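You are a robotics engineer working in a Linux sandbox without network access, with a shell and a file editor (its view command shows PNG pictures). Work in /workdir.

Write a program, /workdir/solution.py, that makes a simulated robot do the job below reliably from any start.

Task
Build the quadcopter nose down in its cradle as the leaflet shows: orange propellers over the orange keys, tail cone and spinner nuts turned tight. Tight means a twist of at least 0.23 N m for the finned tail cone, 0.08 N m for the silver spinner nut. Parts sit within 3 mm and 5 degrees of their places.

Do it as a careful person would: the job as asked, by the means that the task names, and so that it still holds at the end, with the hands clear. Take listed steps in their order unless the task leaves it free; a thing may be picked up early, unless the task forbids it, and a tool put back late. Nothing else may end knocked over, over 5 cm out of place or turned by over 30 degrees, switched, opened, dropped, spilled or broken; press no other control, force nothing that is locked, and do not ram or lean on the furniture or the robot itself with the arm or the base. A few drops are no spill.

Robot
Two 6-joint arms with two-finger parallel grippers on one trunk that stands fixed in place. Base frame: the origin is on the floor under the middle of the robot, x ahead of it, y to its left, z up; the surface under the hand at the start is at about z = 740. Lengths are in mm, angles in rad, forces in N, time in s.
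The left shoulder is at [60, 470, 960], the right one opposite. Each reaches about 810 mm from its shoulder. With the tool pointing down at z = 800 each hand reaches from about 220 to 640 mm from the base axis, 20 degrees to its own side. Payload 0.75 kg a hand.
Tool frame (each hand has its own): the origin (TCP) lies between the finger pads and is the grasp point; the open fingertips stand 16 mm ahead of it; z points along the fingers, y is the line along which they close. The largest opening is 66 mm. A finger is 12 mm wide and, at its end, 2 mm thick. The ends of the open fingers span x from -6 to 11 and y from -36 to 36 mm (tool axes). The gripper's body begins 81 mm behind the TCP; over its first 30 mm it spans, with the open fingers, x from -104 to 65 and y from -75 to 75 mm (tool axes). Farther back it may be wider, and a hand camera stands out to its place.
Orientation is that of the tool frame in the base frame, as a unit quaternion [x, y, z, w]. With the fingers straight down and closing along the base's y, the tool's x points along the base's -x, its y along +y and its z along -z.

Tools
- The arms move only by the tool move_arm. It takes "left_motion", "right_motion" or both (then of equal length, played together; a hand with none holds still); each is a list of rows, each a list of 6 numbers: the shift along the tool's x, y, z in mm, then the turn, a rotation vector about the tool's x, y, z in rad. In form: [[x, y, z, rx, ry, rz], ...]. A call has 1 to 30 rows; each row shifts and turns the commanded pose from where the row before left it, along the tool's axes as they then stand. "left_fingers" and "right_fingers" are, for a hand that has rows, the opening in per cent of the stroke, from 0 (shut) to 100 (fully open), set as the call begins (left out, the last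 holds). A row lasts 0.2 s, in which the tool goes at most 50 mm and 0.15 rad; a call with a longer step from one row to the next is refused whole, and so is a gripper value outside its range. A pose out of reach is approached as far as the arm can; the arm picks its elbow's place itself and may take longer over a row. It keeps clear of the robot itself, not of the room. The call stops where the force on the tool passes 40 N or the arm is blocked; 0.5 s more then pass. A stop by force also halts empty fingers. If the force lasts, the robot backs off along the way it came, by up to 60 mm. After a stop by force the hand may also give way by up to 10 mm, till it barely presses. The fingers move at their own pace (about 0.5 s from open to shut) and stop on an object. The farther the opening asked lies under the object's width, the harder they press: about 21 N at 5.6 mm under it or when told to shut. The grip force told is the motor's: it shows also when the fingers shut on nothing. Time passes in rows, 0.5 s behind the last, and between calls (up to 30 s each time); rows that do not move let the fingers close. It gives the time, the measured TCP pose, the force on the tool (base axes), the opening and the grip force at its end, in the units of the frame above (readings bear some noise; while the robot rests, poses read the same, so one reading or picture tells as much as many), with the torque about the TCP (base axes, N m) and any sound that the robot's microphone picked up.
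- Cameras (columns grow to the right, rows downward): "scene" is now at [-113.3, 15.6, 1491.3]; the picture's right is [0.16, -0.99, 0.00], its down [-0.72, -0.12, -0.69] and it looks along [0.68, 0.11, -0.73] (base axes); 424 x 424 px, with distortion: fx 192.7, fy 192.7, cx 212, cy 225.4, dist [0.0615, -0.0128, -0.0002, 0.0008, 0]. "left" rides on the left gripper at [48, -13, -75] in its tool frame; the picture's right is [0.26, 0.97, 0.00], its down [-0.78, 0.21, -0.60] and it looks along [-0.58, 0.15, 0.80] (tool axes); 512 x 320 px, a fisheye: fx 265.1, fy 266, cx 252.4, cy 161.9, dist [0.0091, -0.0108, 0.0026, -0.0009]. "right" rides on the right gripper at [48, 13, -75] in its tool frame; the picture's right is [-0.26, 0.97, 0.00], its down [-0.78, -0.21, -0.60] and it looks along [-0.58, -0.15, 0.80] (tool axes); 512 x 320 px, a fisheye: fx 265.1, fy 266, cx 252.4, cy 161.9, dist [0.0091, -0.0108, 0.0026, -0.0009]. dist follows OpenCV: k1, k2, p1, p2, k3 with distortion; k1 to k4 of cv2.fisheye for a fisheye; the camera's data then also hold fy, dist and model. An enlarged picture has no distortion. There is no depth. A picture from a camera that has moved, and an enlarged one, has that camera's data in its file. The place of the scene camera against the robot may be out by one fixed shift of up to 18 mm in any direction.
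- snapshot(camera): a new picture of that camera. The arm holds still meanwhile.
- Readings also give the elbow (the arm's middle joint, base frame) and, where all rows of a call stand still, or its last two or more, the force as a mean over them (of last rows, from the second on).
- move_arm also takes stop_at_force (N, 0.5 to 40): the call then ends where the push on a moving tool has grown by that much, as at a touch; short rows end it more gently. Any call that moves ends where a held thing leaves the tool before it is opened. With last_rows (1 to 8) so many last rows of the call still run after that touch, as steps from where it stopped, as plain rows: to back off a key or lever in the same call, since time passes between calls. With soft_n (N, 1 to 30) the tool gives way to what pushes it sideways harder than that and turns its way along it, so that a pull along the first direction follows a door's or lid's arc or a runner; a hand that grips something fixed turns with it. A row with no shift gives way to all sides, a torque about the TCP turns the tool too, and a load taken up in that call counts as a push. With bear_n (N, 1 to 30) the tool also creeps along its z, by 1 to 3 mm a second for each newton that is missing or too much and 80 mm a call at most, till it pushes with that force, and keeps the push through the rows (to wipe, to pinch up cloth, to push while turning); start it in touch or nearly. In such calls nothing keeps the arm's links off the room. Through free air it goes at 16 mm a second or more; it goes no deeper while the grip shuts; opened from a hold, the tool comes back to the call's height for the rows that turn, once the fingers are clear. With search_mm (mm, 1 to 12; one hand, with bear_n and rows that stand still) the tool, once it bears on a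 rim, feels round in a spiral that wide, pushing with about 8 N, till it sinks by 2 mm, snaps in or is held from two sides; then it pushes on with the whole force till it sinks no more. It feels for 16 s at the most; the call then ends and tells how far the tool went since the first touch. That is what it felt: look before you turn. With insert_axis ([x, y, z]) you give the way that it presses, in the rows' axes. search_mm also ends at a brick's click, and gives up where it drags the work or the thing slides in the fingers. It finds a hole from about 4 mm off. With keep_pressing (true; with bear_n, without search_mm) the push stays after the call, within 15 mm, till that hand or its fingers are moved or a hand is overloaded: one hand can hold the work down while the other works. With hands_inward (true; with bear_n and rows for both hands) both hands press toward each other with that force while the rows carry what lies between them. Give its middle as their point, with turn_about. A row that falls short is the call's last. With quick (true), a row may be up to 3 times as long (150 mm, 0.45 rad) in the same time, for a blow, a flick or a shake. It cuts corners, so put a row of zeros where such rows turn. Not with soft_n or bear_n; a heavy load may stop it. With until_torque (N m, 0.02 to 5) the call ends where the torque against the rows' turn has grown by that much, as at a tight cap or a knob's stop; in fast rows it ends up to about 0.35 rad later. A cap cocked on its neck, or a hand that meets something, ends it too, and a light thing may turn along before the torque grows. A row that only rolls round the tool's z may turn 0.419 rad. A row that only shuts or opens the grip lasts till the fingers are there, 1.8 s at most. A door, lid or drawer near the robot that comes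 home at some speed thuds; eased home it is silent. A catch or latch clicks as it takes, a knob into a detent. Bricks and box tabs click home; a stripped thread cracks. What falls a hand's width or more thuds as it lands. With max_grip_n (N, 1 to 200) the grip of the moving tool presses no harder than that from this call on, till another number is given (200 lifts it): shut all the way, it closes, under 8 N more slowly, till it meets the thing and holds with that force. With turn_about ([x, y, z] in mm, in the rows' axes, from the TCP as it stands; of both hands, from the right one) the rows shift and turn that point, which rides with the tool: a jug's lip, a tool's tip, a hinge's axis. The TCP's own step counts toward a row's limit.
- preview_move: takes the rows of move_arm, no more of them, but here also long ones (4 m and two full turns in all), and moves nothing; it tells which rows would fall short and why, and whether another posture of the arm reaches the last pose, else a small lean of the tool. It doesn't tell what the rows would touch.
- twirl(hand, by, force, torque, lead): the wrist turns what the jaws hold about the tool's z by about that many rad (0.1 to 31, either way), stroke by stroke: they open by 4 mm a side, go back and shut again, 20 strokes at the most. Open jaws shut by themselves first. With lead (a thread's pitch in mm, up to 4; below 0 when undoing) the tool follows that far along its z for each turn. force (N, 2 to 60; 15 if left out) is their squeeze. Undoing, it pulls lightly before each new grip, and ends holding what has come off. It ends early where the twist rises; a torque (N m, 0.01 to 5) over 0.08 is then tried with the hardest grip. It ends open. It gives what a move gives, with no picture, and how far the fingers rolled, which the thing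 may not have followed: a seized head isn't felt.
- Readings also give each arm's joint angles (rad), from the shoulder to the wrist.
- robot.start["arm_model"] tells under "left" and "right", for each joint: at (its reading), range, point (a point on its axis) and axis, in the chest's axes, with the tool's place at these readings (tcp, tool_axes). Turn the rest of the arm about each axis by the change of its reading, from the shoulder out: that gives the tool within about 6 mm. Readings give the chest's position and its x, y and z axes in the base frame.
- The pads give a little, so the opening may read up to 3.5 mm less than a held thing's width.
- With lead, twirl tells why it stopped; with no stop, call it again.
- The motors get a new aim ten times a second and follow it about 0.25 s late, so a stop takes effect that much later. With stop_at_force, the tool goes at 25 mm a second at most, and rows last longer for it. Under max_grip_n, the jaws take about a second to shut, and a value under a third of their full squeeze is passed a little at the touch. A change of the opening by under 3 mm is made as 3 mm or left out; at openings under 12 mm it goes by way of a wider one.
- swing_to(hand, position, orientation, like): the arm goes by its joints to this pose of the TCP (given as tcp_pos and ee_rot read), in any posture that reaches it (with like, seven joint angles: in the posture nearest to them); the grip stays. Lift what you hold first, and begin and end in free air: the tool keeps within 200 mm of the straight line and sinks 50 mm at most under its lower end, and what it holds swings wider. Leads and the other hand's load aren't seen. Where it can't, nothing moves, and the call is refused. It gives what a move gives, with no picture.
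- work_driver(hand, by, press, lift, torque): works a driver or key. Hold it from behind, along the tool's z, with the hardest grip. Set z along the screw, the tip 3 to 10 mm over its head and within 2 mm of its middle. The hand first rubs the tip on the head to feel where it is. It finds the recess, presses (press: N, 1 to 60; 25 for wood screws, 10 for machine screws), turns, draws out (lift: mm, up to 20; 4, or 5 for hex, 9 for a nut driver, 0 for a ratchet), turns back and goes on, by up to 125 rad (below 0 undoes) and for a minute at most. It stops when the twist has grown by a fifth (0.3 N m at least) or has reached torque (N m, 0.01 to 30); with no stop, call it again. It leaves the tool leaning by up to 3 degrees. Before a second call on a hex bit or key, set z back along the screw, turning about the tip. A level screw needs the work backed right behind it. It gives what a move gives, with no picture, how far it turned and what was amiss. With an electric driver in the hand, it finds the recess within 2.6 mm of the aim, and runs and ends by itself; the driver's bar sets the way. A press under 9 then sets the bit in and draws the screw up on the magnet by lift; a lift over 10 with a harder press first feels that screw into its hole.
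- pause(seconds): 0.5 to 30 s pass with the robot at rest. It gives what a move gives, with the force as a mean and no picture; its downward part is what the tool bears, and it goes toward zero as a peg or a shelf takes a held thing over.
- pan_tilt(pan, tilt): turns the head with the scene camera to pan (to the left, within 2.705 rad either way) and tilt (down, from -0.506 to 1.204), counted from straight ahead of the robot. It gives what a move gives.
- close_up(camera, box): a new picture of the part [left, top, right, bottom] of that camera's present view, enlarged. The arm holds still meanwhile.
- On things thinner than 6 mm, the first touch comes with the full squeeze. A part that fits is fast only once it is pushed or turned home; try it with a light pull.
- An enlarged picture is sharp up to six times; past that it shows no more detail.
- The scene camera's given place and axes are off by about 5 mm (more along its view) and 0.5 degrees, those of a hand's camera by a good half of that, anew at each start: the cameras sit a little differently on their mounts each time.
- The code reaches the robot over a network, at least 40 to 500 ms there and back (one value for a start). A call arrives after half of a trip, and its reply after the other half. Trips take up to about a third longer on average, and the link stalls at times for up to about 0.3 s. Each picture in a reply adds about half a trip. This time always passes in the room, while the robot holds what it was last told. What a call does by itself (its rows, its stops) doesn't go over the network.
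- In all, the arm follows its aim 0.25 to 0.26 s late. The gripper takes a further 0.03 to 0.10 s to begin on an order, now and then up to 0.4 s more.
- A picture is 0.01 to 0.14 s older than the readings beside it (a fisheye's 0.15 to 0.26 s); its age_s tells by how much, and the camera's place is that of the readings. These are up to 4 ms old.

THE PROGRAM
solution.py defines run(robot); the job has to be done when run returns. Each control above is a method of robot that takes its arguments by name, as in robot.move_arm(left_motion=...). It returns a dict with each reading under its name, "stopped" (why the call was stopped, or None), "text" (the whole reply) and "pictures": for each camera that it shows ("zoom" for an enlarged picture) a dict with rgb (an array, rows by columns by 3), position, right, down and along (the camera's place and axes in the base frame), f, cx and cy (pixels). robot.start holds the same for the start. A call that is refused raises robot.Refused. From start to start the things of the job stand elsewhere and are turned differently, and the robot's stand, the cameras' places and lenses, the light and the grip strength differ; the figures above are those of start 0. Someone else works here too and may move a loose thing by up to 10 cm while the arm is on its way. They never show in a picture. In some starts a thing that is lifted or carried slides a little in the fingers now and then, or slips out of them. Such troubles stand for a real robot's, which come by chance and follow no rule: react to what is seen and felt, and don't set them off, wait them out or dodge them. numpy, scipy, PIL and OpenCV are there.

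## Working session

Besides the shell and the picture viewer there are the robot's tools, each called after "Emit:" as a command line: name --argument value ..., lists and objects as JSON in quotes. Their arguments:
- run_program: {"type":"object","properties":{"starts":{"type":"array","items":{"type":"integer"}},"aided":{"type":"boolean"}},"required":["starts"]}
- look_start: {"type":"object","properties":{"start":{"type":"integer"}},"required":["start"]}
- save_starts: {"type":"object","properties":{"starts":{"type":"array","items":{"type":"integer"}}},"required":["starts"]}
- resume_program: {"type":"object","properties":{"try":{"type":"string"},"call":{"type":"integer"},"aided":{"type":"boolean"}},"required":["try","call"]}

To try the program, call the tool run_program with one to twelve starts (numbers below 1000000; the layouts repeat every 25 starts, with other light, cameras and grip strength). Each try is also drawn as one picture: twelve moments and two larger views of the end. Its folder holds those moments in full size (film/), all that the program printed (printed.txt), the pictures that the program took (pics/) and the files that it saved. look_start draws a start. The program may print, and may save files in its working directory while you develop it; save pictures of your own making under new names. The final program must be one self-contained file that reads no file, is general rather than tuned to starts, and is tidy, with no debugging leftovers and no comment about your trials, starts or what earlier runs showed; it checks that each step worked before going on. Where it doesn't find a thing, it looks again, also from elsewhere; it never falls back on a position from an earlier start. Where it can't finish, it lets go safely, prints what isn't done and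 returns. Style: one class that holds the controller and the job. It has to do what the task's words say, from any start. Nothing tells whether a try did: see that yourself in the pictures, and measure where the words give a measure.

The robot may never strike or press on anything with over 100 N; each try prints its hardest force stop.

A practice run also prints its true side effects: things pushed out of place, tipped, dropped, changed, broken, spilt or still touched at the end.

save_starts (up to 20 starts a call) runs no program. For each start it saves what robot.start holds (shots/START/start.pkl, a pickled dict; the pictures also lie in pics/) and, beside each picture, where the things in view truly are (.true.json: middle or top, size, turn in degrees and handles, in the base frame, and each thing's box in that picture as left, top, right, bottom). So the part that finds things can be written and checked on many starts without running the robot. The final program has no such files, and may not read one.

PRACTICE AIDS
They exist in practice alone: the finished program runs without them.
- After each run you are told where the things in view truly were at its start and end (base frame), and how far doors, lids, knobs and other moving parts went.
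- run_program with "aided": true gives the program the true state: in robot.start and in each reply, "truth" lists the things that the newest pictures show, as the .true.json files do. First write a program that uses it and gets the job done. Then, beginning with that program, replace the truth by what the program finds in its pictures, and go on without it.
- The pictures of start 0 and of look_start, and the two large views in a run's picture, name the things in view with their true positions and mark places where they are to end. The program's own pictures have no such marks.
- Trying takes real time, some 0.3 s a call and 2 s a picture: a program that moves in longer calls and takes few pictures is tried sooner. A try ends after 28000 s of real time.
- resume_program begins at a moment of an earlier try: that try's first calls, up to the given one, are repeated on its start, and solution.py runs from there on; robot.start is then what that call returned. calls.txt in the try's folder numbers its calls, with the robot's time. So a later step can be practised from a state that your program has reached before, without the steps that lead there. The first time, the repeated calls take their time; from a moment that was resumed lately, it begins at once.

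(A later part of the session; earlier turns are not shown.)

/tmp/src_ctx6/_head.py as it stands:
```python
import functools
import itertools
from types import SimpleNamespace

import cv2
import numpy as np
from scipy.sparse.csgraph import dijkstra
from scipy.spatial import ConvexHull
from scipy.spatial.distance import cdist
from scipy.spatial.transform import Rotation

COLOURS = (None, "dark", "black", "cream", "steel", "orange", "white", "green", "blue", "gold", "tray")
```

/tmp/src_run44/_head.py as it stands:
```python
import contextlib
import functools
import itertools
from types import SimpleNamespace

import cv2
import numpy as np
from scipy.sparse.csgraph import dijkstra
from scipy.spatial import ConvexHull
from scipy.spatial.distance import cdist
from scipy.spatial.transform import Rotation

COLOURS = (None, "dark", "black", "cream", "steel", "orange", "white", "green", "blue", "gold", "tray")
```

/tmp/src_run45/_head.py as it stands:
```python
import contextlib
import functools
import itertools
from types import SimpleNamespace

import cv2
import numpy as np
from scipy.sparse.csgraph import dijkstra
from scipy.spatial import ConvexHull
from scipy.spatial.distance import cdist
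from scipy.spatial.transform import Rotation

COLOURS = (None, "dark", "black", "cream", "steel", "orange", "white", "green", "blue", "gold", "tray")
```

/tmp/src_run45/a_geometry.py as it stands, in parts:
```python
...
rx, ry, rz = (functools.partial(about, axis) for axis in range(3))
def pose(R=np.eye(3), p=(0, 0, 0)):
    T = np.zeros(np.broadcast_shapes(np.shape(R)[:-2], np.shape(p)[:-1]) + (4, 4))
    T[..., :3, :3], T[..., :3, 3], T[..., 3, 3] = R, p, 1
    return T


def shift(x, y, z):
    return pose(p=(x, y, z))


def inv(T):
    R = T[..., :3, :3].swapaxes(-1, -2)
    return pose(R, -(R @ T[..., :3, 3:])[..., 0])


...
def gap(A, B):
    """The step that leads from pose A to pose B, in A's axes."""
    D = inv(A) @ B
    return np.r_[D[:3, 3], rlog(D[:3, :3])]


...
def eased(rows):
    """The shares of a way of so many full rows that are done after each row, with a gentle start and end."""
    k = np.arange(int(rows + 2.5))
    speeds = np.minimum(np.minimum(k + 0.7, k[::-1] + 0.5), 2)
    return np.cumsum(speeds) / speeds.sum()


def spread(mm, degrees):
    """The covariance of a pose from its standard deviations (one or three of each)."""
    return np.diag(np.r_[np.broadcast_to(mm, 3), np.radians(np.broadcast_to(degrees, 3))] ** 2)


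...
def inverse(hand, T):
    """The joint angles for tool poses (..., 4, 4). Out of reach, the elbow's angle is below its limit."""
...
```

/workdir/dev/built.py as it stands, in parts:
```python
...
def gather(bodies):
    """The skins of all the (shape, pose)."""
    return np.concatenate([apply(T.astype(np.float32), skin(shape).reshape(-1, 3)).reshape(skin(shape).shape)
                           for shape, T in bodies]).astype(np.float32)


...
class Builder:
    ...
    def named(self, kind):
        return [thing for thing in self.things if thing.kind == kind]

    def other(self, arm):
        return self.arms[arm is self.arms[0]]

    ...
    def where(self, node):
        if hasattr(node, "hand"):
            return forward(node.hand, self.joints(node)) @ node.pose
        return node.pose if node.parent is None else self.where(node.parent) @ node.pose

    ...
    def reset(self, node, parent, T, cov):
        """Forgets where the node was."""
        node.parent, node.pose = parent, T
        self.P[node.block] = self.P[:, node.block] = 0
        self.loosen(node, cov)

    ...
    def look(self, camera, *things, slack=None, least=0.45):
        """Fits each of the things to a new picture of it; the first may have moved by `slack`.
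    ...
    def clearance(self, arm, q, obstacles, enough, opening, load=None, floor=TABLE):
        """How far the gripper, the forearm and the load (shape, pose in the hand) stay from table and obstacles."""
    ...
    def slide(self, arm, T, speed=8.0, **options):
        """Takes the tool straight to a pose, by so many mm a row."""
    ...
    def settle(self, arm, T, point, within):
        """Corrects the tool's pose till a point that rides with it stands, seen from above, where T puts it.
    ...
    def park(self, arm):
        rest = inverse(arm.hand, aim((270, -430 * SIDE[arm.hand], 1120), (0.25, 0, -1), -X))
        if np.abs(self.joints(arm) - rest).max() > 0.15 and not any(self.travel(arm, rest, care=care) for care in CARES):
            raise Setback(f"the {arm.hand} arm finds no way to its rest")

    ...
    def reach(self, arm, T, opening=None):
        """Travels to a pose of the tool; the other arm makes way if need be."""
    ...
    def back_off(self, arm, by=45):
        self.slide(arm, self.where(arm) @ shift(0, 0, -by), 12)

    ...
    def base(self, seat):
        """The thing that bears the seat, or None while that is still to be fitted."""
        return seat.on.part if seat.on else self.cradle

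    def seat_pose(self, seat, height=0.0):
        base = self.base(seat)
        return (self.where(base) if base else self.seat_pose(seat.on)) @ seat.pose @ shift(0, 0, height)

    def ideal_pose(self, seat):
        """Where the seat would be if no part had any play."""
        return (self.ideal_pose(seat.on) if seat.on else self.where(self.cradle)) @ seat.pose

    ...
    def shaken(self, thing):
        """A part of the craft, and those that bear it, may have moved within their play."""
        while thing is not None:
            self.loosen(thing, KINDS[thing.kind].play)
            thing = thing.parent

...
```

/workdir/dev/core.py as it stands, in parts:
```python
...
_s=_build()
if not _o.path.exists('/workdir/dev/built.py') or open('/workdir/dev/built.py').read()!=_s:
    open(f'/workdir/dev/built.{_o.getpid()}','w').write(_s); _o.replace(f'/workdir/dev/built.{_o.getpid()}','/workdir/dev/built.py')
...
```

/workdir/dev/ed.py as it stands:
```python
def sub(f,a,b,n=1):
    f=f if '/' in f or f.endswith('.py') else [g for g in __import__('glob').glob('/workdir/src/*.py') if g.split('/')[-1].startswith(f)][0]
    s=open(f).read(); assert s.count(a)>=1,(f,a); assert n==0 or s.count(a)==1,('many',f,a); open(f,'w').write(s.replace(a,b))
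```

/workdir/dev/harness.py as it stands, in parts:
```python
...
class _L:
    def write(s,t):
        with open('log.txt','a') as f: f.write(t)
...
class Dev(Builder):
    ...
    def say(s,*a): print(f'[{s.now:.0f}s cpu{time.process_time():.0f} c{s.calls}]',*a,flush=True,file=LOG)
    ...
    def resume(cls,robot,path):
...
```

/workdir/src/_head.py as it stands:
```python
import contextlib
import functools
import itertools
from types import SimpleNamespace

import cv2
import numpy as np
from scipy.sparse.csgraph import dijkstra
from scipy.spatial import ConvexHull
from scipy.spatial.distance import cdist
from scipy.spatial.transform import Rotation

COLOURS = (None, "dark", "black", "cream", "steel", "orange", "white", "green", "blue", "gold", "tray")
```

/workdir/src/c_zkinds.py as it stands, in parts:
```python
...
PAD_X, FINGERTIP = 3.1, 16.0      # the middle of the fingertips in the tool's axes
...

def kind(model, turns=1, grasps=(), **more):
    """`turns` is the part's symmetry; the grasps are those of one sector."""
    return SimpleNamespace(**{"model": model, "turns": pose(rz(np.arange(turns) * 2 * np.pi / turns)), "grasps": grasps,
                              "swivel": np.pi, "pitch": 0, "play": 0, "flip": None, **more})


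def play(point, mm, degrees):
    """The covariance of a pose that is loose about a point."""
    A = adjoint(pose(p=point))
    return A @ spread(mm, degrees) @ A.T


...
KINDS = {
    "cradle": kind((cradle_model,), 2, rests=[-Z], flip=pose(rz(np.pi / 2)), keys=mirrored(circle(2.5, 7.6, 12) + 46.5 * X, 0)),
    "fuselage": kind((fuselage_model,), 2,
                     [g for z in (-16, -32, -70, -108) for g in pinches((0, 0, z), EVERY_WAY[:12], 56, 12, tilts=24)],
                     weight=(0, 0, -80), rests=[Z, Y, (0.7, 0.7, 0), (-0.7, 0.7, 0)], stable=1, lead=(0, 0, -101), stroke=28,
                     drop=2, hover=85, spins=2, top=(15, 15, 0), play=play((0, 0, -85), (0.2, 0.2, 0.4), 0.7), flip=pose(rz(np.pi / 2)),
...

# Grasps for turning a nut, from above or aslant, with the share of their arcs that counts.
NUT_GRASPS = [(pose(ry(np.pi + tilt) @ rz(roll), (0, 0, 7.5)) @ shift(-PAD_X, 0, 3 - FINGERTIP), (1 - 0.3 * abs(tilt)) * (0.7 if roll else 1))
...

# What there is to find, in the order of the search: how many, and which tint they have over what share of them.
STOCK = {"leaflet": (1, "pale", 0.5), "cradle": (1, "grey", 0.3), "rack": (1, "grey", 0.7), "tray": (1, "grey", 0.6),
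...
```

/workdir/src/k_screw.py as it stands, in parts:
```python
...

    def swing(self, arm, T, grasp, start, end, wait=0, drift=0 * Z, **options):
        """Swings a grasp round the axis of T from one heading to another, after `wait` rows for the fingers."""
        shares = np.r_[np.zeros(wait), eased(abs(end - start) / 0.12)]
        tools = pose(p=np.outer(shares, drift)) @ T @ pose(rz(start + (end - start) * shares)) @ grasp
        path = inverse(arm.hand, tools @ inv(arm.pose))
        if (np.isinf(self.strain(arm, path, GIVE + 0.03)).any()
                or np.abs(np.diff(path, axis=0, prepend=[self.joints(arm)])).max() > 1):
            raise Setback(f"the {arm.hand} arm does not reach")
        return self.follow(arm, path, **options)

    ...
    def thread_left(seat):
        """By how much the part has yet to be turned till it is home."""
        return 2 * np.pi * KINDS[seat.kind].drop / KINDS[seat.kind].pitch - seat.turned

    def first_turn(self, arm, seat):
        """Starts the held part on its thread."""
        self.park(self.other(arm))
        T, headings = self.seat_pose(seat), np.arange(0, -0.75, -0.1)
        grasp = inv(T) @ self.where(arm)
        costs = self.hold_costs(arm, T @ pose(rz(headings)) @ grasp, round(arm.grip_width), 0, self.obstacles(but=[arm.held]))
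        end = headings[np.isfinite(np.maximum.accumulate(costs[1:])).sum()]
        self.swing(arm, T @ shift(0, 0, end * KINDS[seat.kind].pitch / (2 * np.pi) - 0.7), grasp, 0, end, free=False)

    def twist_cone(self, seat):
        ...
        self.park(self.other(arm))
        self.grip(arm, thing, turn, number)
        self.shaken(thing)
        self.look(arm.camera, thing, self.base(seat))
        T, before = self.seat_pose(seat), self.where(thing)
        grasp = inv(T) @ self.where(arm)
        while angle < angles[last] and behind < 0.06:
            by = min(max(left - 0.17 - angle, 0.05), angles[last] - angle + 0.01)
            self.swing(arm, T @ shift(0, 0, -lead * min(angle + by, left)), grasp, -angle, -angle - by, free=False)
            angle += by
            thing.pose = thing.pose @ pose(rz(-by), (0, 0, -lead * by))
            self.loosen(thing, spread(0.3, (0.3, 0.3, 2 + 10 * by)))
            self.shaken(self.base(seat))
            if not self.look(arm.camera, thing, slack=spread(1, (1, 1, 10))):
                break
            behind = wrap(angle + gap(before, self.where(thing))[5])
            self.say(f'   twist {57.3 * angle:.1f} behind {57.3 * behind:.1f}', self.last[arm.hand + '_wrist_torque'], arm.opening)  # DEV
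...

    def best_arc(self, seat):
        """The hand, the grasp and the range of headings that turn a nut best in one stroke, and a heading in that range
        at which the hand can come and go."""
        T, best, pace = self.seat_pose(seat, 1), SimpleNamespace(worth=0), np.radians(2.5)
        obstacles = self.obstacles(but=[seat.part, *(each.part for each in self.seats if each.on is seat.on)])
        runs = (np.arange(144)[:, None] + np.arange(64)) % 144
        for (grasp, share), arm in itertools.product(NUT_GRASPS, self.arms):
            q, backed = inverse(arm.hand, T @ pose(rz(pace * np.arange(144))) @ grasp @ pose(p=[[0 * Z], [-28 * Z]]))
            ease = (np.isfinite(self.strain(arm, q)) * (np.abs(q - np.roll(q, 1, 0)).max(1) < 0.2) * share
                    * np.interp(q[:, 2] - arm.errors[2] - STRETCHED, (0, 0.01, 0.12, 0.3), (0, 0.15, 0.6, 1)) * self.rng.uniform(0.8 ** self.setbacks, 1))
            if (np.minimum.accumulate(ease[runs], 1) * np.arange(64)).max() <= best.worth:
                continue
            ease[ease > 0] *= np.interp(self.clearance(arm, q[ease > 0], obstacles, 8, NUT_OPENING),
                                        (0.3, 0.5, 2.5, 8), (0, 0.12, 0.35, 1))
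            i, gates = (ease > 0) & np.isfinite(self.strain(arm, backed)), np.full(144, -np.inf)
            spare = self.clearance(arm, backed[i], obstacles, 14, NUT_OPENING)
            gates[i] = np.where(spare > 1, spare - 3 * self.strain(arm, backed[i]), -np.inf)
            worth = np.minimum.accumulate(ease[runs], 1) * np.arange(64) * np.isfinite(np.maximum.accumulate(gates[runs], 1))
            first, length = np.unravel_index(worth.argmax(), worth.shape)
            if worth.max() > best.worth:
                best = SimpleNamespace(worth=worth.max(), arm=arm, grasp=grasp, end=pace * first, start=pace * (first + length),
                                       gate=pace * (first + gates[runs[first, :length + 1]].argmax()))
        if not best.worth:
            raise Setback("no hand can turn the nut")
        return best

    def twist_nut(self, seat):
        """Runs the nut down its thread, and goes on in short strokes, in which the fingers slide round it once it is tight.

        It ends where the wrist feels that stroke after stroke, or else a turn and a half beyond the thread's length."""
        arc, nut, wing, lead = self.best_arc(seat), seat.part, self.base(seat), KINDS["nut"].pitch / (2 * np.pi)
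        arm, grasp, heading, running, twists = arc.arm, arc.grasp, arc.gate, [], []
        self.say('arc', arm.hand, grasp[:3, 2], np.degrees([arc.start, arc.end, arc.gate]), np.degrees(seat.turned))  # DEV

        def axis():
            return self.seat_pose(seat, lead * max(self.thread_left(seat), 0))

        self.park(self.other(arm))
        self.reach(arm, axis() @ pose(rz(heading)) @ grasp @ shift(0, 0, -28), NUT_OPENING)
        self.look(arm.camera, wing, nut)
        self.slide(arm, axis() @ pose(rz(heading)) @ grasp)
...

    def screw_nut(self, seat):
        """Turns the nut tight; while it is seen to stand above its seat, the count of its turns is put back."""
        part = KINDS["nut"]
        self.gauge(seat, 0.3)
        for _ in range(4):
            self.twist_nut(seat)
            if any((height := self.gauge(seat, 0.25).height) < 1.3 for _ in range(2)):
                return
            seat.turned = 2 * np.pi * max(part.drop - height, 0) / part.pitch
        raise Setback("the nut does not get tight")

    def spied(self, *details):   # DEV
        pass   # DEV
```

```bash
cd /workdir; grep -n "^def rz\|^def ry\|^def pose\|^def eased" -A7 src/a_geometry.py | head -50; cat > /tmp/e5.py <<'E'
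import sys,re; sys.path.insert(0,'/workdir/dev')
from ed import sub
s=open('/workdir/src/c_zkinds.py').read()
a=s.index('# Grasps for turning a nut'); b=s.index('# What there is to find')
s=s[:a]+'''# Ways to hold a nut for turning, in degrees: the tool's tilt and, where the room is scant, by how much it rocks and rolls
# either way in the course of a stroke.
NUT_HOLDS = [(tilt, rock, roll) for rock, roll in itertools.product((0, 3, -3, 6, -6, 9, -9), (0, 4))
             for tilt in (0, 10, 20, 30, 36, *range(42, 73, 3)) if tilt > 40 or rock == roll == 0 for tilt in {tilt, -tilt}]
NUT_OPENING = 24.0

'''+s[b:]
s=s.replace('''def kind(model''','''def nut_grasps(headings, tilts, rolls):
    turns = rz(headings) @ ry(np.radians(180 + tilts)) @ rz(np.radians(rolls))
    return pose(turns, 7.5 * Z) @ shift(-PAD_X, 0, 3 - FINGERTIP)


def about_z(grasp):
    """The track of a grasp that goes round the z axis: its poses by heading."""
    return lambda headings: pose(rz(headings)) @ grasp


def kind(model''')
open('/workdir/src/c_zkinds.py','w').write(s)
s=open('/workdir/src/k_screw.py').read()
a=s.index('    def best_arc'); b=s.index('    def screw_nut')
s=s[:a]+'''    def best_arc(self, seat):
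        """The hand, the track and the range of headings that turn a nut best in one stroke, and a heading in that range
        at which the hand can come and go."""
        T, best, pace = self.seat_pose(seat, 1), SimpleNamespace(worth=0), np.radians(2.5)
        obstacles = self.obstacles(but=[each.part for each in self.seats if each.on is seat.on])
        lengths = np.arange(64)
        runs = (np.arange(144)[:, None] + lengths) % 144

        @functools.cache
        def ease(side, tilt, roll):
            arm = self.arms[side]
            q = inverse(arm.hand, T @ nut_grasps(pace * np.arange(144), tilt, roll))
            eases = (np.isfinite(self.strain(arm, q)) * (np.abs(q - np.roll(q, 1, 0)).max(1) < 0.2)
                     * np.interp(q[:, 2] - arm.errors[2] - STRETCHED, (0, 0.01, 0.12, 0.3), (0, 0.15, 0.6, 1)))
            eases[eases > 0] *= np.interp(self.clearance(arm, q[eases > 0], obstacles, 8, NUT_OPENING), (1, 3, 8), (0, 0.15, 1))
            return eases

        for (tilt, rock, roll), (side, arm) in itertools.product(NUT_HOLDS, enumerate(self.arms)):
            if (rock or roll) and best.worth > 0.4:
                break
            last, middle, first = eases = [ease(side, tilt + k * rock, -k * roll) for k in (-1, 0, 1)]
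            worth = np.min([np.minimum.accumulate(np.max(eases, 0)[runs], 1), last[runs[:, 0 * lengths]],
                            middle[runs[:, lengths // 2]], first[runs]], axis=0) * (lengths > 1)
            worth *= ((pace * lengths + np.radians(2 * roll) * np.cos(np.radians(tilt))) * (1 - abs(tilt) / 190)
                      * (1 - abs(rock) / 70 - roll / 30) * self.rng.uniform(0.9 ** self.setbacks, 1))
            if worth.max() > best.worth:
                end, length = pace * np.array(np.unravel_index(worth.argmax(), worth.shape))
                track, gates = nut_track(end, length, tilt, rock, roll), end + length * np.linspace(0, 1, 13)
                backed = inverse(arm.hand, T @ track(gates) @ shift(0, 0, -28))
                spare, strain = self.clearance(arm, backed, obstacles, 14, NUT_OPENING), self.strain(arm, backed)
                if np.isfinite((merits := np.where(spare > 1, spare - 3 * strain, -np.inf)).max()):
                    best = SimpleNamespace(worth=worth.max(), arm=arm, track=track, end=end, start=end + length,
                                           gate=gates[merits.argmax()])
                    best.hold = tilt, rock, roll  # DEV
        if not best.worth:
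            raise Setback("no hand can turn the nut")
        return best

    def nut_axis(self, seat):
        """Where the nut should stand by the count of its turns."""
        return self.seat_pose(seat, KINDS["nut"].pitch / (2 * np.pi) * max(self.thread_left(seat), 0))

    def stroke(self, seat, arc, start, end, look):
        """Takes the open fingers back to `start`, and turns the nut from there; it also draws the craft to the middle
        of its play. Gives by how much the hand turned, how wide the nut is between the fingers, and the wrist's torque."""
        arm, nut, wing = arc.arm, seat.part, self.base(seat)
        self.swing(arm, self.nut_axis(seat), arc.track, arc.heading, start, 2, opening=NUT_OPENING)
        if look:
            self.reset(nut, wing, inv(self.where(wing)) @ self.nut_axis(seat), spread((0.2, 0.2, 0.7), (1, 1, 0.1)))
            self.shaken(wing)
            if [self.look(arm.camera, each) for each in (wing, nut)] == [False, False]:
                raise Setback("the nut is not seen on its motor")
        self.settle(arm, self.nut_axis(seat) @ arc.track(start), (PAD_X, 0, 13), 1.6)
        arc.heading, before, astray = end, self.where(arm), (self.seat_pose(seat) - self.ideal_pose(seat))[:3, 3]
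        reply = self.swing(arm, shift(0, 0, -0.7) @ self.nut_axis(seat), arc.track, start, end, 3,
                           np.clip(-astray / 2, -1.5, 1.5) - 0.5 * Z, opening=0, free=False)
        self.say(f'   stroke {57.3 * self.thread_left(seat):.0f}', (self.where(arm) - self.nut_axis(seat) @ arc.track(end))[:3, 3], arm.opening, self.last[arm.hand + '_wrist_torque'], self.spied('nut', self.middle(nut)), 'astray', astray)  # DEV
        if not 11.5 < arm.opening < 18:
            raise Setback("the fingers missed the nut")
        turn = np.angle(complex(*before[:2, 1]) / complex(*self.where(arm)[:2, 1]))
        return max(turn - 0.01, 0.03), arm.opening, reply[arm.hand + "_wrist_torque"][2]

    def twist_nut(self, seat):
        """Runs the nut down its thread, and goes on in short strokes till it stands still while the fingers slide round it.

        The nut has eight flats, so its width between the fingers changes from stroke to stroke while it turns. A width
        that stays means a tight nut if the wrist feels a load or the fingers end off the flats; else the strokes
        may be too short to get past the flats."""
        arc, strokes, running, recent, early = self.best_arc(seat), [], [], [], False
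        arm, arc.heading = arc.arm, arc.gate
        self.say('arc', arm.hand, arc.hold, np.degrees([arc.start, arc.end, arc.gate]), np.degrees(seat.turned))  # DEV
        self.park(self.other(arm))
        self.reach(arm, self.nut_axis(seat) @ arc.track(arc.gate) @ shift(0, 0, -28), NUT_OPENING)
        self.look(arm.camera, self.base(seat), seat.part)
        self.slide(arm, self.nut_axis(seat) @ arc.track(arc.gate))
        stalls = 0
        while (left := self.thread_left(seat)) > -3 * np.pi:
            headings = np.linspace(arc.end, arc.start, 30)
            elbows = inverse(arm.hand, self.nut_axis(seat) @ arc.track(headings))[:, 2] - arm.errors[2]
            headings = headings[elbows > STRETCHED - 0.03]
            if len(headings) < 10 or stalls > 6:
                raise Setback(f"the {arm.hand} hand does not turn the nut")
            length = min(max(left - 1.5, 0.6), np.ptp(headings))
            start, end = headings[0] + length * np.array([0.7 if left < 0 and len(strokes) % 3 == 0 else 1, 0.35 * early])
            turn, width, twist = stroke = self.stroke(seat, arc, start, end, len(strokes) % 3 == 0)
            strokes.append(stroke)
            running += [twist] * (left > 2.5)
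            recent = recent[-6:] + [stroke] if turn < 0.7 else []
            seat.turned += turn
            self.setbacks *= len(strokes) != 20
            turns, widths, twists = np.reshape(recent, (-1, 3)).T
            if len(recent) == 7 and np.ptp(widths) < 0.5:
                felt = len(running) > 3 and np.median(twists) > np.median(running[-12:]) + 0.055
                self.say('   still', felt, widths, twists, min(each[1] for each in strokes))  # DEV
                if not felt and widths.min() < min(each[1] for each in strokes) + 0.25:
                    seat.turned -= turns.sum()
                    recent, early, stalls = [], left < 0 and not early, stalls + 1
                elif left < 0:
                    break
        self.swing(arm, self.nut_axis(seat), arc.track, arc.heading, arc.gate, 2, opening=NUT_OPENING)
        self.back_off(arm, 28)

'''+s[b:]
open('/workdir/src/k_screw.py','w').write(s)
sub('c_z','''def about_z(''','''def nut_track(end, length, tilt, rock, roll):
    """The grasps, by heading, of a stroke in which the tool rocks and rolls."""
    def track(headings):
        share = 2 * (headings - end) / length - 1
        return nut_grasps(headings, tilt + rock * share, -roll * share)

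    return track


def about_z(''')
sub('k_','''    def swing(self, arm, T, grasp, start, end, wait=0, drift=0 * Z, **options):
        """Swings a grasp round the axis of T from one heading to another, after `wait` rows for the fingers."""
        shares = np.r_[np.zeros(wait), eased(abs(end - start) / 0.12)]
        tools = pose(p=np.outer(shares, drift)) @ T @ pose(rz(start + (end - start) * shares)) @ grasp
''','''    def swing(self, arm, T, track, start, end, wait=0, drift=0 * Z, **options):
        """Swings the tool round the axis of T from one heading of a track to another, after `wait` rows for the fingers."""
        shares = np.r_[np.zeros(wait), eased(np.linalg.norm(gap(track(start), track(end))[3:]) / 0.12)]
        tools = pose(p=np.outer(shares, drift)) @ T @ track(start + (end - start) * shares)
''')
sub('k_','- 0.7), grasp, 0, end, free=False)','- 0.7), about_z(grasp), 0, end, free=False)')
sub('k_','left)), grasp, -angle','left)), about_z(grasp), -angle')
E
python3 /tmp/e5.py; cd dev; cat > t37.py <<'E'
from harness import *
for path in sys.argv[1:]:
  b=Dev.resume(None,path); b.setbacks=0
  for a in b.arms: a.held=None
  far=max([s for s in b.seats if s.kind=='nut'],key=lambda s:b.seat_pose(s)[0,3])
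  for seat in b.seats:
    if seat.part is None and (seat.kind!='nut' or seat is far):
        th=[t for t in b.named(seat.kind) if not t.fitted][0]
        b.reset(th,b.base(seat),seat.pose,spread(.1,.1)); seat.part=th; th.fitted=True; seat.turned=0
  seat=far; t0=time.time()
  arc=b.best_arc(seat); h=np.linspace(arc.end,arc.start,7); arm=arc.arm
  P=b.seat_pose(seat,1)@arc.track(h); q=inverse(arm.hand,P)
  print(b.seat_pose(seat)[:3,3],arm.hand,arc.hold,f'arc {np.degrees(arc.start-arc.end):.0f} turn {np.degrees(np.angle(complex(*P[-1,:2,1])/complex(*P[0,:2,1]))):.0f} worth {arc.worth:.2f} {time.time()-t0:.1f}s')
  print((q-arm.errors[:6]).T[[1,2,4]])
  for t in b.things:
    if t.fitted and t is not seat.part:
        c=b.clearance(arm,q,gather([(t.shape,b.where(t))]),15,NUT_OPENING)
        if c.min()<15: print(t.kind,b.middle(t),c.round(0))
E
python3 t37.py ../runs/046_start13/ck_s12.pkl ../runs/045_start3/ck_s12.pkl ../runs/045_start2/ck_s12.pkl ../runs/045_start4/ck_s12.pkl
```

```text
20:def pose(R=np.eye(3), p=(0, 0, 0)):
21-    T = np.zeros(np.broadcast_shapes(np.shape(R)[:-2], np.shape(p)[:-1]) + (4, 4))
22-    T[..., :3, :3], T[..., :3, 3], T[..., 3, 3] = R, p, 1
23-    return T
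24-
25-
26-def shift(x, y, z):
27-    return pose(p=(x, y, z))
--
97:def eased(rows):
98-    """The shares of a way of so many full rows that are done after each row, with a gentle start and end."""
99-    k = np.arange(int(rows + 2.5))
100-    speeds = np.minimum(np.minimum(k + 0.7, k[::-1] + 0.5), 2)
101-    return np.cumsum(speeds) / speeds.sum()
102-
103-
104-def spread(mm, degrees):
[648.2   42.86 948.94] left (69, -3, 4) arc 8 turn 11 worth 0.08 1.0s
[[1.05 1.02 1.   0.98 0.97 0.95 0.94]
 [0.64 0.67 0.7  0.72 0.75 0.76 0.78]
 [0.95 0.92 0.89 0.87 0.84 0.82 0.8 ]]
cone [542.6   44.84 960.22] [15. 15. 15. 13. 12. 10.  8.]
wing [611.87  44.39 915.14] [9. 9. 9. 9. 9. 9. 9.]
wing [542.74 114.12 916.15] [11. 15. 15. 15. 15. 15. 15.]
orange propeller [542.53 149.75 947.18] [13. 15. 15. 15. 15. 15. 14.]
white propeller [648.15  42.9  945.66] [3. 4. 4. 5. 5. 5. 5.]
[594.75   2.36 947.99] right (-57, -9, 4) arc 35 turn 39 worth 0.32 0.8s
[[0.82 0.8  0.81 0.83 0.86 0.92 1.01]
 [0.81 0.87 0.9  0.89 0.86 0.78 0.65]
 [0.7  0.65 0.64 0.69 0.76 0.87 0.99]]
cone [488.76   1.34 960.93] [ 9.  4.  4.  8. 14. 15. 15.]
wing [557.83   2.41 914.79] [10. 10. 10. 10.  9.  9.  9.]
white propeller [595.14   2.59 944.18] [5. 5. 5. 5. 5. 5. 4.]
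[593.61 104.92 948.79] left (-30, 0, 0) arc 42 turn 42 worth 0.56 0.2s
[[0.83 0.78 0.75 0.73 0.72 0.73 0.74]
 [0.65 0.74 0.79 0.83 0.84 0.84 0.82]
 [1.22 1.14 1.08 1.04 1.03 1.03 1.05]]
cone [487.91 104.64 960.02] [15. 15. 15. 11. 10.  9.  8.]
wing [557.14 104.93 915.1 ] [ 9. 10. 10. 10. 10. 10. 10.]
white propeller [593.42 104.74 945.61] [6. 6. 6. 6. 6. 6. 6.]
[596.67  -3.51 948.58] right (-57, -9, 0) arc 35 turn 35 worth 0.34 0.8s
[[0.82 0.8  0.8  0.82 0.86 0.92 1.  ]
 [0.82 0.88 0.9  0.9  0.86 0.78 0.65]
 [0.68 0.63 0.62 0.66 0.74 0.84 0.96]]
cone [490.7   -0.33 959.38] [ 8.  4.  4.  9. 15. 15. 15.]
wing [560.3   -2.74 914.8 ] [10. 10. 10. 10. 10. 10.  9.]
white propeller [596.43  -3.7  945.23] [6. 5. 5. 5. 5. 5. 5.]
```

```bash
cd /workdir; ls; wc -l src/*.py dev/harness.py dev/core.py; cat dev/core.py; cat dev/harness.py
```

```text
dev
fits
pics
runs
shots
solution.py
src
start0
v
    13 src/_head.py
   170 src/a_geometry.py
   190 src/b_shapes.py
   180 src/c_parts.py
   141 src/c_zkinds.py
   335 src/d_vision.py
   146 src/e_estimate.py
   173 src/f_see.py
   258 src/f_zfind.py
   204 src/g_move.py
   122 src/h_plan.py
   214 src/i_handle.py
   181 src/j_build.py
   189 src/k_screw.py
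   190 src/l_job.py
   122 dev/harness.py
     7 dev/core.py
  2835 total
import glob as _g, os as _o
def _build():
    return ''.join(open(f).read()+('' if f.split('/')[-1][0] in 'efghijkl' else '\n\n') for f in ['/workdir/src/_head.py']+sorted(_g.glob('/workdir/src/[a-z]_*.py')))
_s=_build()
if not _o.path.exists('/workdir/dev/built.py') or open('/workdir/dev/built.py').read()!=_s:
    open(f'/workdir/dev/built.{_o.getpid()}','w').write(_s); _o.replace(f'/workdir/dev/built.{_o.getpid()}','/workdir/dev/built.py')
exec(compile(_s,'/workdir/dev/built.py','exec'),globals())
from core import *
import pickle,os,time,sys,traceback,copy
np.set_printoptions(precision=2,suppress=True,linewidth=200)
class _L:
    def write(s,t):
        with open('log.txt','a') as f: f.write(t)
    def flush(s): pass
LOG=_L() if '/runs/' in os.getcwd() else sys.stdout
def truth_kind(n):
    for k in ('fuselage','wing holder','parts holder','wing','pack','controller','cone','orange propeller','white propeller','nut'):
        if k in n: return k
def truth_pose(t,kind):
    sh=shape_of(*KINDS[kind].model); R=rz(np.radians(t['yaw']))
    if kind=='fuselage' and t['tilt']>170: R=R@rx(np.pi)
    if kind=='wing': R=R@(ry(np.radians(t['tilt'])) if t['tilt']<30 else rx(np.radians(t['tilt'])))
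    return pose(R,np.array(t['centre'])-R@sh.middle)
def draw(pic,fit,expected=None,shape=None,label=''):
    im=(255*(pic.rgb[...,::-1]/255.)**0.7).astype(np.uint8)
    if fit is not None:
        for (u,v),k in zip(project(pic,apply(fit.pose,fit.edges.points))+.5,fit.fits): im[max(int(v),0):int(v)+2,max(int(u),0):int(u)+2]=(0,255,0) if k>0.35 else (0,0,255)
    cv2.putText(im,label,(3,28),0,0.55,(0,255,255),1); return im
class Dev(Builder):
    verbose=1; setbacks=0; duds=[]
    def __init__(s,robot):
        s.log=[]; s.moves=[]; s.n=0; s.calls=0; s.tag=''; s.now=0; os.makedirs('fits',exist_ok=True); super().__init__(robot)
    def say(s,*a): print(f'[{s.now:.0f}s cpu{time.process_time():.0f} c{s.calls}]',*a,flush=True,file=LOG)
    def call(s,name,**k):
        r=super().call(name,**k); s.calls+=1; s.now=r['time']; s.last=r
        odd=[l for l in r['text'].split('\n') if l and not l.startswith(('time:','left_','right_','chest','head pan','left joints allow','right joints allow'))]
        if odd and getattr(s,'texts',1): s.say('   TEXT',' | '.join(odd)[:300])
        return r
    def follow(s,arm,path,*a,**k):
        q0=inverse(arm.hand,arm.read); path=np.array(path); prev=path[-2] if len(path)>1 else s.joints(arm)
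        want=path[-1]-s.error_slopes(arm,path[-1])@arm.errors
        r=super().follow(arm,path,*a,**k)
        s.moves.append(dict(hand=arm.hand,q0=q0,want=want,last=path[-1]-prev,cmd=inverse(arm.hand,arm.command),q=inverse(arm.hand,arm.read),held=arm.held and arm.held.kind,tag=s.tag,rows=len(path)))
        return r
    def route(s,arm,goal,opening,care):
        r=super().route(arm,goal,opening,care)
        if r is None:
            s.last_goal=(arm.hand,goal,opening); ob=s.obstacles(arm)
            s.say('  NO ROUTE',arm.hand,goal,'strain',s.strain(arm,goal,GIVE),'room',s.clearance(arm,np.array([s.joints(arm),goal]),ob,25,opening,s.load(arm)))
        return r
    def close_up(s,camera,*a):
        p=super().close_up(camera,*a); s.calls+=1
        if getattr(s,'keep',0): s.log.append(dict(tag=s.tag,cam=camera.name,pic=dict(rgb=p.rgb,f=p.f,cx=p.centre[0]+.5,cy=p.centre[1]+.5,position=p.told[:3,3],right=p.told[:3,0],down=p.told[:3,1],along=p.told[:3,2]),
                C=s.where(camera),things=[(t.kind,s.where(t)) for t in s.things],arms={a.hand:(s.joints(a),a.opening,s.where(a)) for a in s.arms}))
        return p
    def rated(s,pic,kind,fit,rate,rest): s.__dict__.setdefault('out',[]).append((kind,rate,fit))
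    def scanned(s,p):
        im=(255*(p.rgb[...,::-1].clip(0,255)/255.)**.7).astype(np.uint8); out=s.__dict__.pop('out',[]); s.n+=1
        for kind,rate,fit in out:
            for (u,v),k in zip(project(p,apply(fit.pose,fit.edges.points))+.5,fit.fits): im[int(v):int(v)+p.zoom,int(u):int(u)+p.zoom]=((0,255,0) if k>0.35 else (0,0,255)) if hasattr(fit,'taken') else (255,0,255)
        cv2.imwrite(f'fits/{s.n}.jpg',im); s.say('  scan',s.n,' '.join(('' if hasattr(f,'taken') else '~')+f'{k[:4]} {r:.2f}' for k,r,f in out))
    def compare(s):
        """estimates against the truth seen so far (aided runs)"""
        tr=[(truth_kind(t['name']),np.array(t['centre'])) for t in s.robot.truth.values()]; D=[]
        for t in s.things:
            c=[c-s.middle(t) for k,c in tr if k==t.kind]
            if c: D.append((t.kind,min(c,key=np.linalg.norm)))
        if D:
            off=np.median([d for k,d in D],0); s.say('TRUTH offset',off,'worst',' '.join(f'{k[:4]}{(d-off).round(1)}' for k,d in sorted(D,key=lambda x:-np.linalg.norm(x[1]-off))[:4]))
    def seen(s,pic,camera,thing,expected,fit):
        s.n+=1; d=gap(expected,fit.pose); mv=apply(fit.pose,thing.shape.middle)-apply(expected,thing.shape.middle)
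        lab=f'{s.n} {camera.name} {thing.kind} q{fit.quality:.2f} n{fit.count} d{np.hypot(*mv[:2]):.1f}/{mv[2]:.1f} r{np.degrees(np.linalg.norm(d[3:])):.1f}'
        cv2.imwrite(f'fits/{s.n}.jpg',draw(pic,fit,label=lab))
        if s.verbose: s.say('  fit',lab)
    def from_truth(s,truth,kinds=None):
        for t in truth:
            k=truth_kind(t['name'])
            if k in KINDS and (kinds is None or k in kinds): s.add_thing(k,truth_pose(t,k),spread(1.5,3))
    def spied(s,kind,spot):
        L=[t for t in getattr(s.robot,'latest',()) if kind in t['name'] and np.linalg.norm(np.array(t['centre'])-spot)<30]
        return [(t['centre'],t['yaw']) for t in L]
    def troubled(s,error):
        s.say('SETBACK',repr(error),' < '.join(f'{f.name}:{f.lineno}' for f in traceback.extract_tb(error.__traceback__)[:0:-1])); s.ntr=getattr(s,'ntr',0)+1; s.checkpoint(f't{s.ntr}')
        if s.ntr>getattr(s,'most',25) or s.setbacks>=getattr(s,'in_row',9): raise KeyError('stop')
    def install(s,seat):
        super().install(seat); s.checkpoint(f's{sum(x.done for x in s.seats)}')
    def dump(s): pickle.dump(s.log,open('log.pkl','wb')); pickle.dump(s.moves,open('moves.pkl','wb'))
    def checkpoint(s,name):
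        d={k:v for k,v in vars(s).items() if k not in('robot','log','moves','last')}; shapes=[(t,t.shape) for t in s.things]
        for t in s.things: t.shape=None
        pickle.dump(d,open(f'ck_{name}.pkl','wb'))
        for t,sh in shapes: t.shape=sh
        s.say('CHECKPOINT',name,__import__('resource').getrusage(0).ru_maxrss//1024,'MB')
    @classmethod
    def resume(cls,robot,path):
        s=cls.__new__(cls); vars(s).update(pickle.load(open(path,'rb'))); s.robot=robot; s.log=[]; s.moves=[]; os.makedirs('fits',exist_ok=True)
        for t in s.things:
            t.shape=shape_of(*KINDS[t.kind].model); vars(t).setdefault('oriented',vars(t).get('upright',True)); vars(t).setdefault('doubts',0); t.fitted|=t.kind=='cradle'; vars(t).setdefault('sure',True); vars(t).setdefault('moves',0)
        for a in s.arms: vars(a).setdefault('way',[])
        s.patience=60
        if not hasattr(s,'table'): s.table=s.add_node(np.eye(4),spread(0,0))
        for k,v in dict(seats=[],hint=None,duds=[],cradle=s.named('cradle')[0] if s.named('cradle') else None).items(): vars(s).setdefault(k,v)
        return s
class Spy:
    def __init__(s,robot): s._r=robot; s.truth={}; s.latest=s._l=(); s.start=robot.start; s.Refused=robot.Refused
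    def __getattr__(s,name):
        def call(**k):
            r=getattr(s._r,name)(**k)
            s.latest=r.get('truth') or getattr(s,'_l',()); s._l=s.latest
            for t in r.get('truth') or (): s.truth[t['name'],tuple(np.round(np.array(t['centre'])/4))]=t
            return r
        return call
def guarded(f):
    def run(robot):
        box=[]; robot=Spy(robot)
        try: f(robot,box)
        except Exception:
            print(traceback.format_exc()[-400:]); print(traceback.format_exc(),file=LOG)
            if box: box[0].checkpoint('fail')
        finally:
            if box: box[0].dump()
    return run
def start0(robot,box):
    b=Dev.resume(robot,'/workdir/runs/010_start0/ck_cal.pkl'); box.append(b)
    for a in b.arms: a.leads=np.array([-FRICTION,FRICTION])
    for t in b.things:
        if t.kind!='cradle': t.pose=shift(11.5,3.5,.4)@t.pose
    b.add_thing('leaflet',pose(rz(.1),(668,160,740)),spread(1,1))
    return b
```

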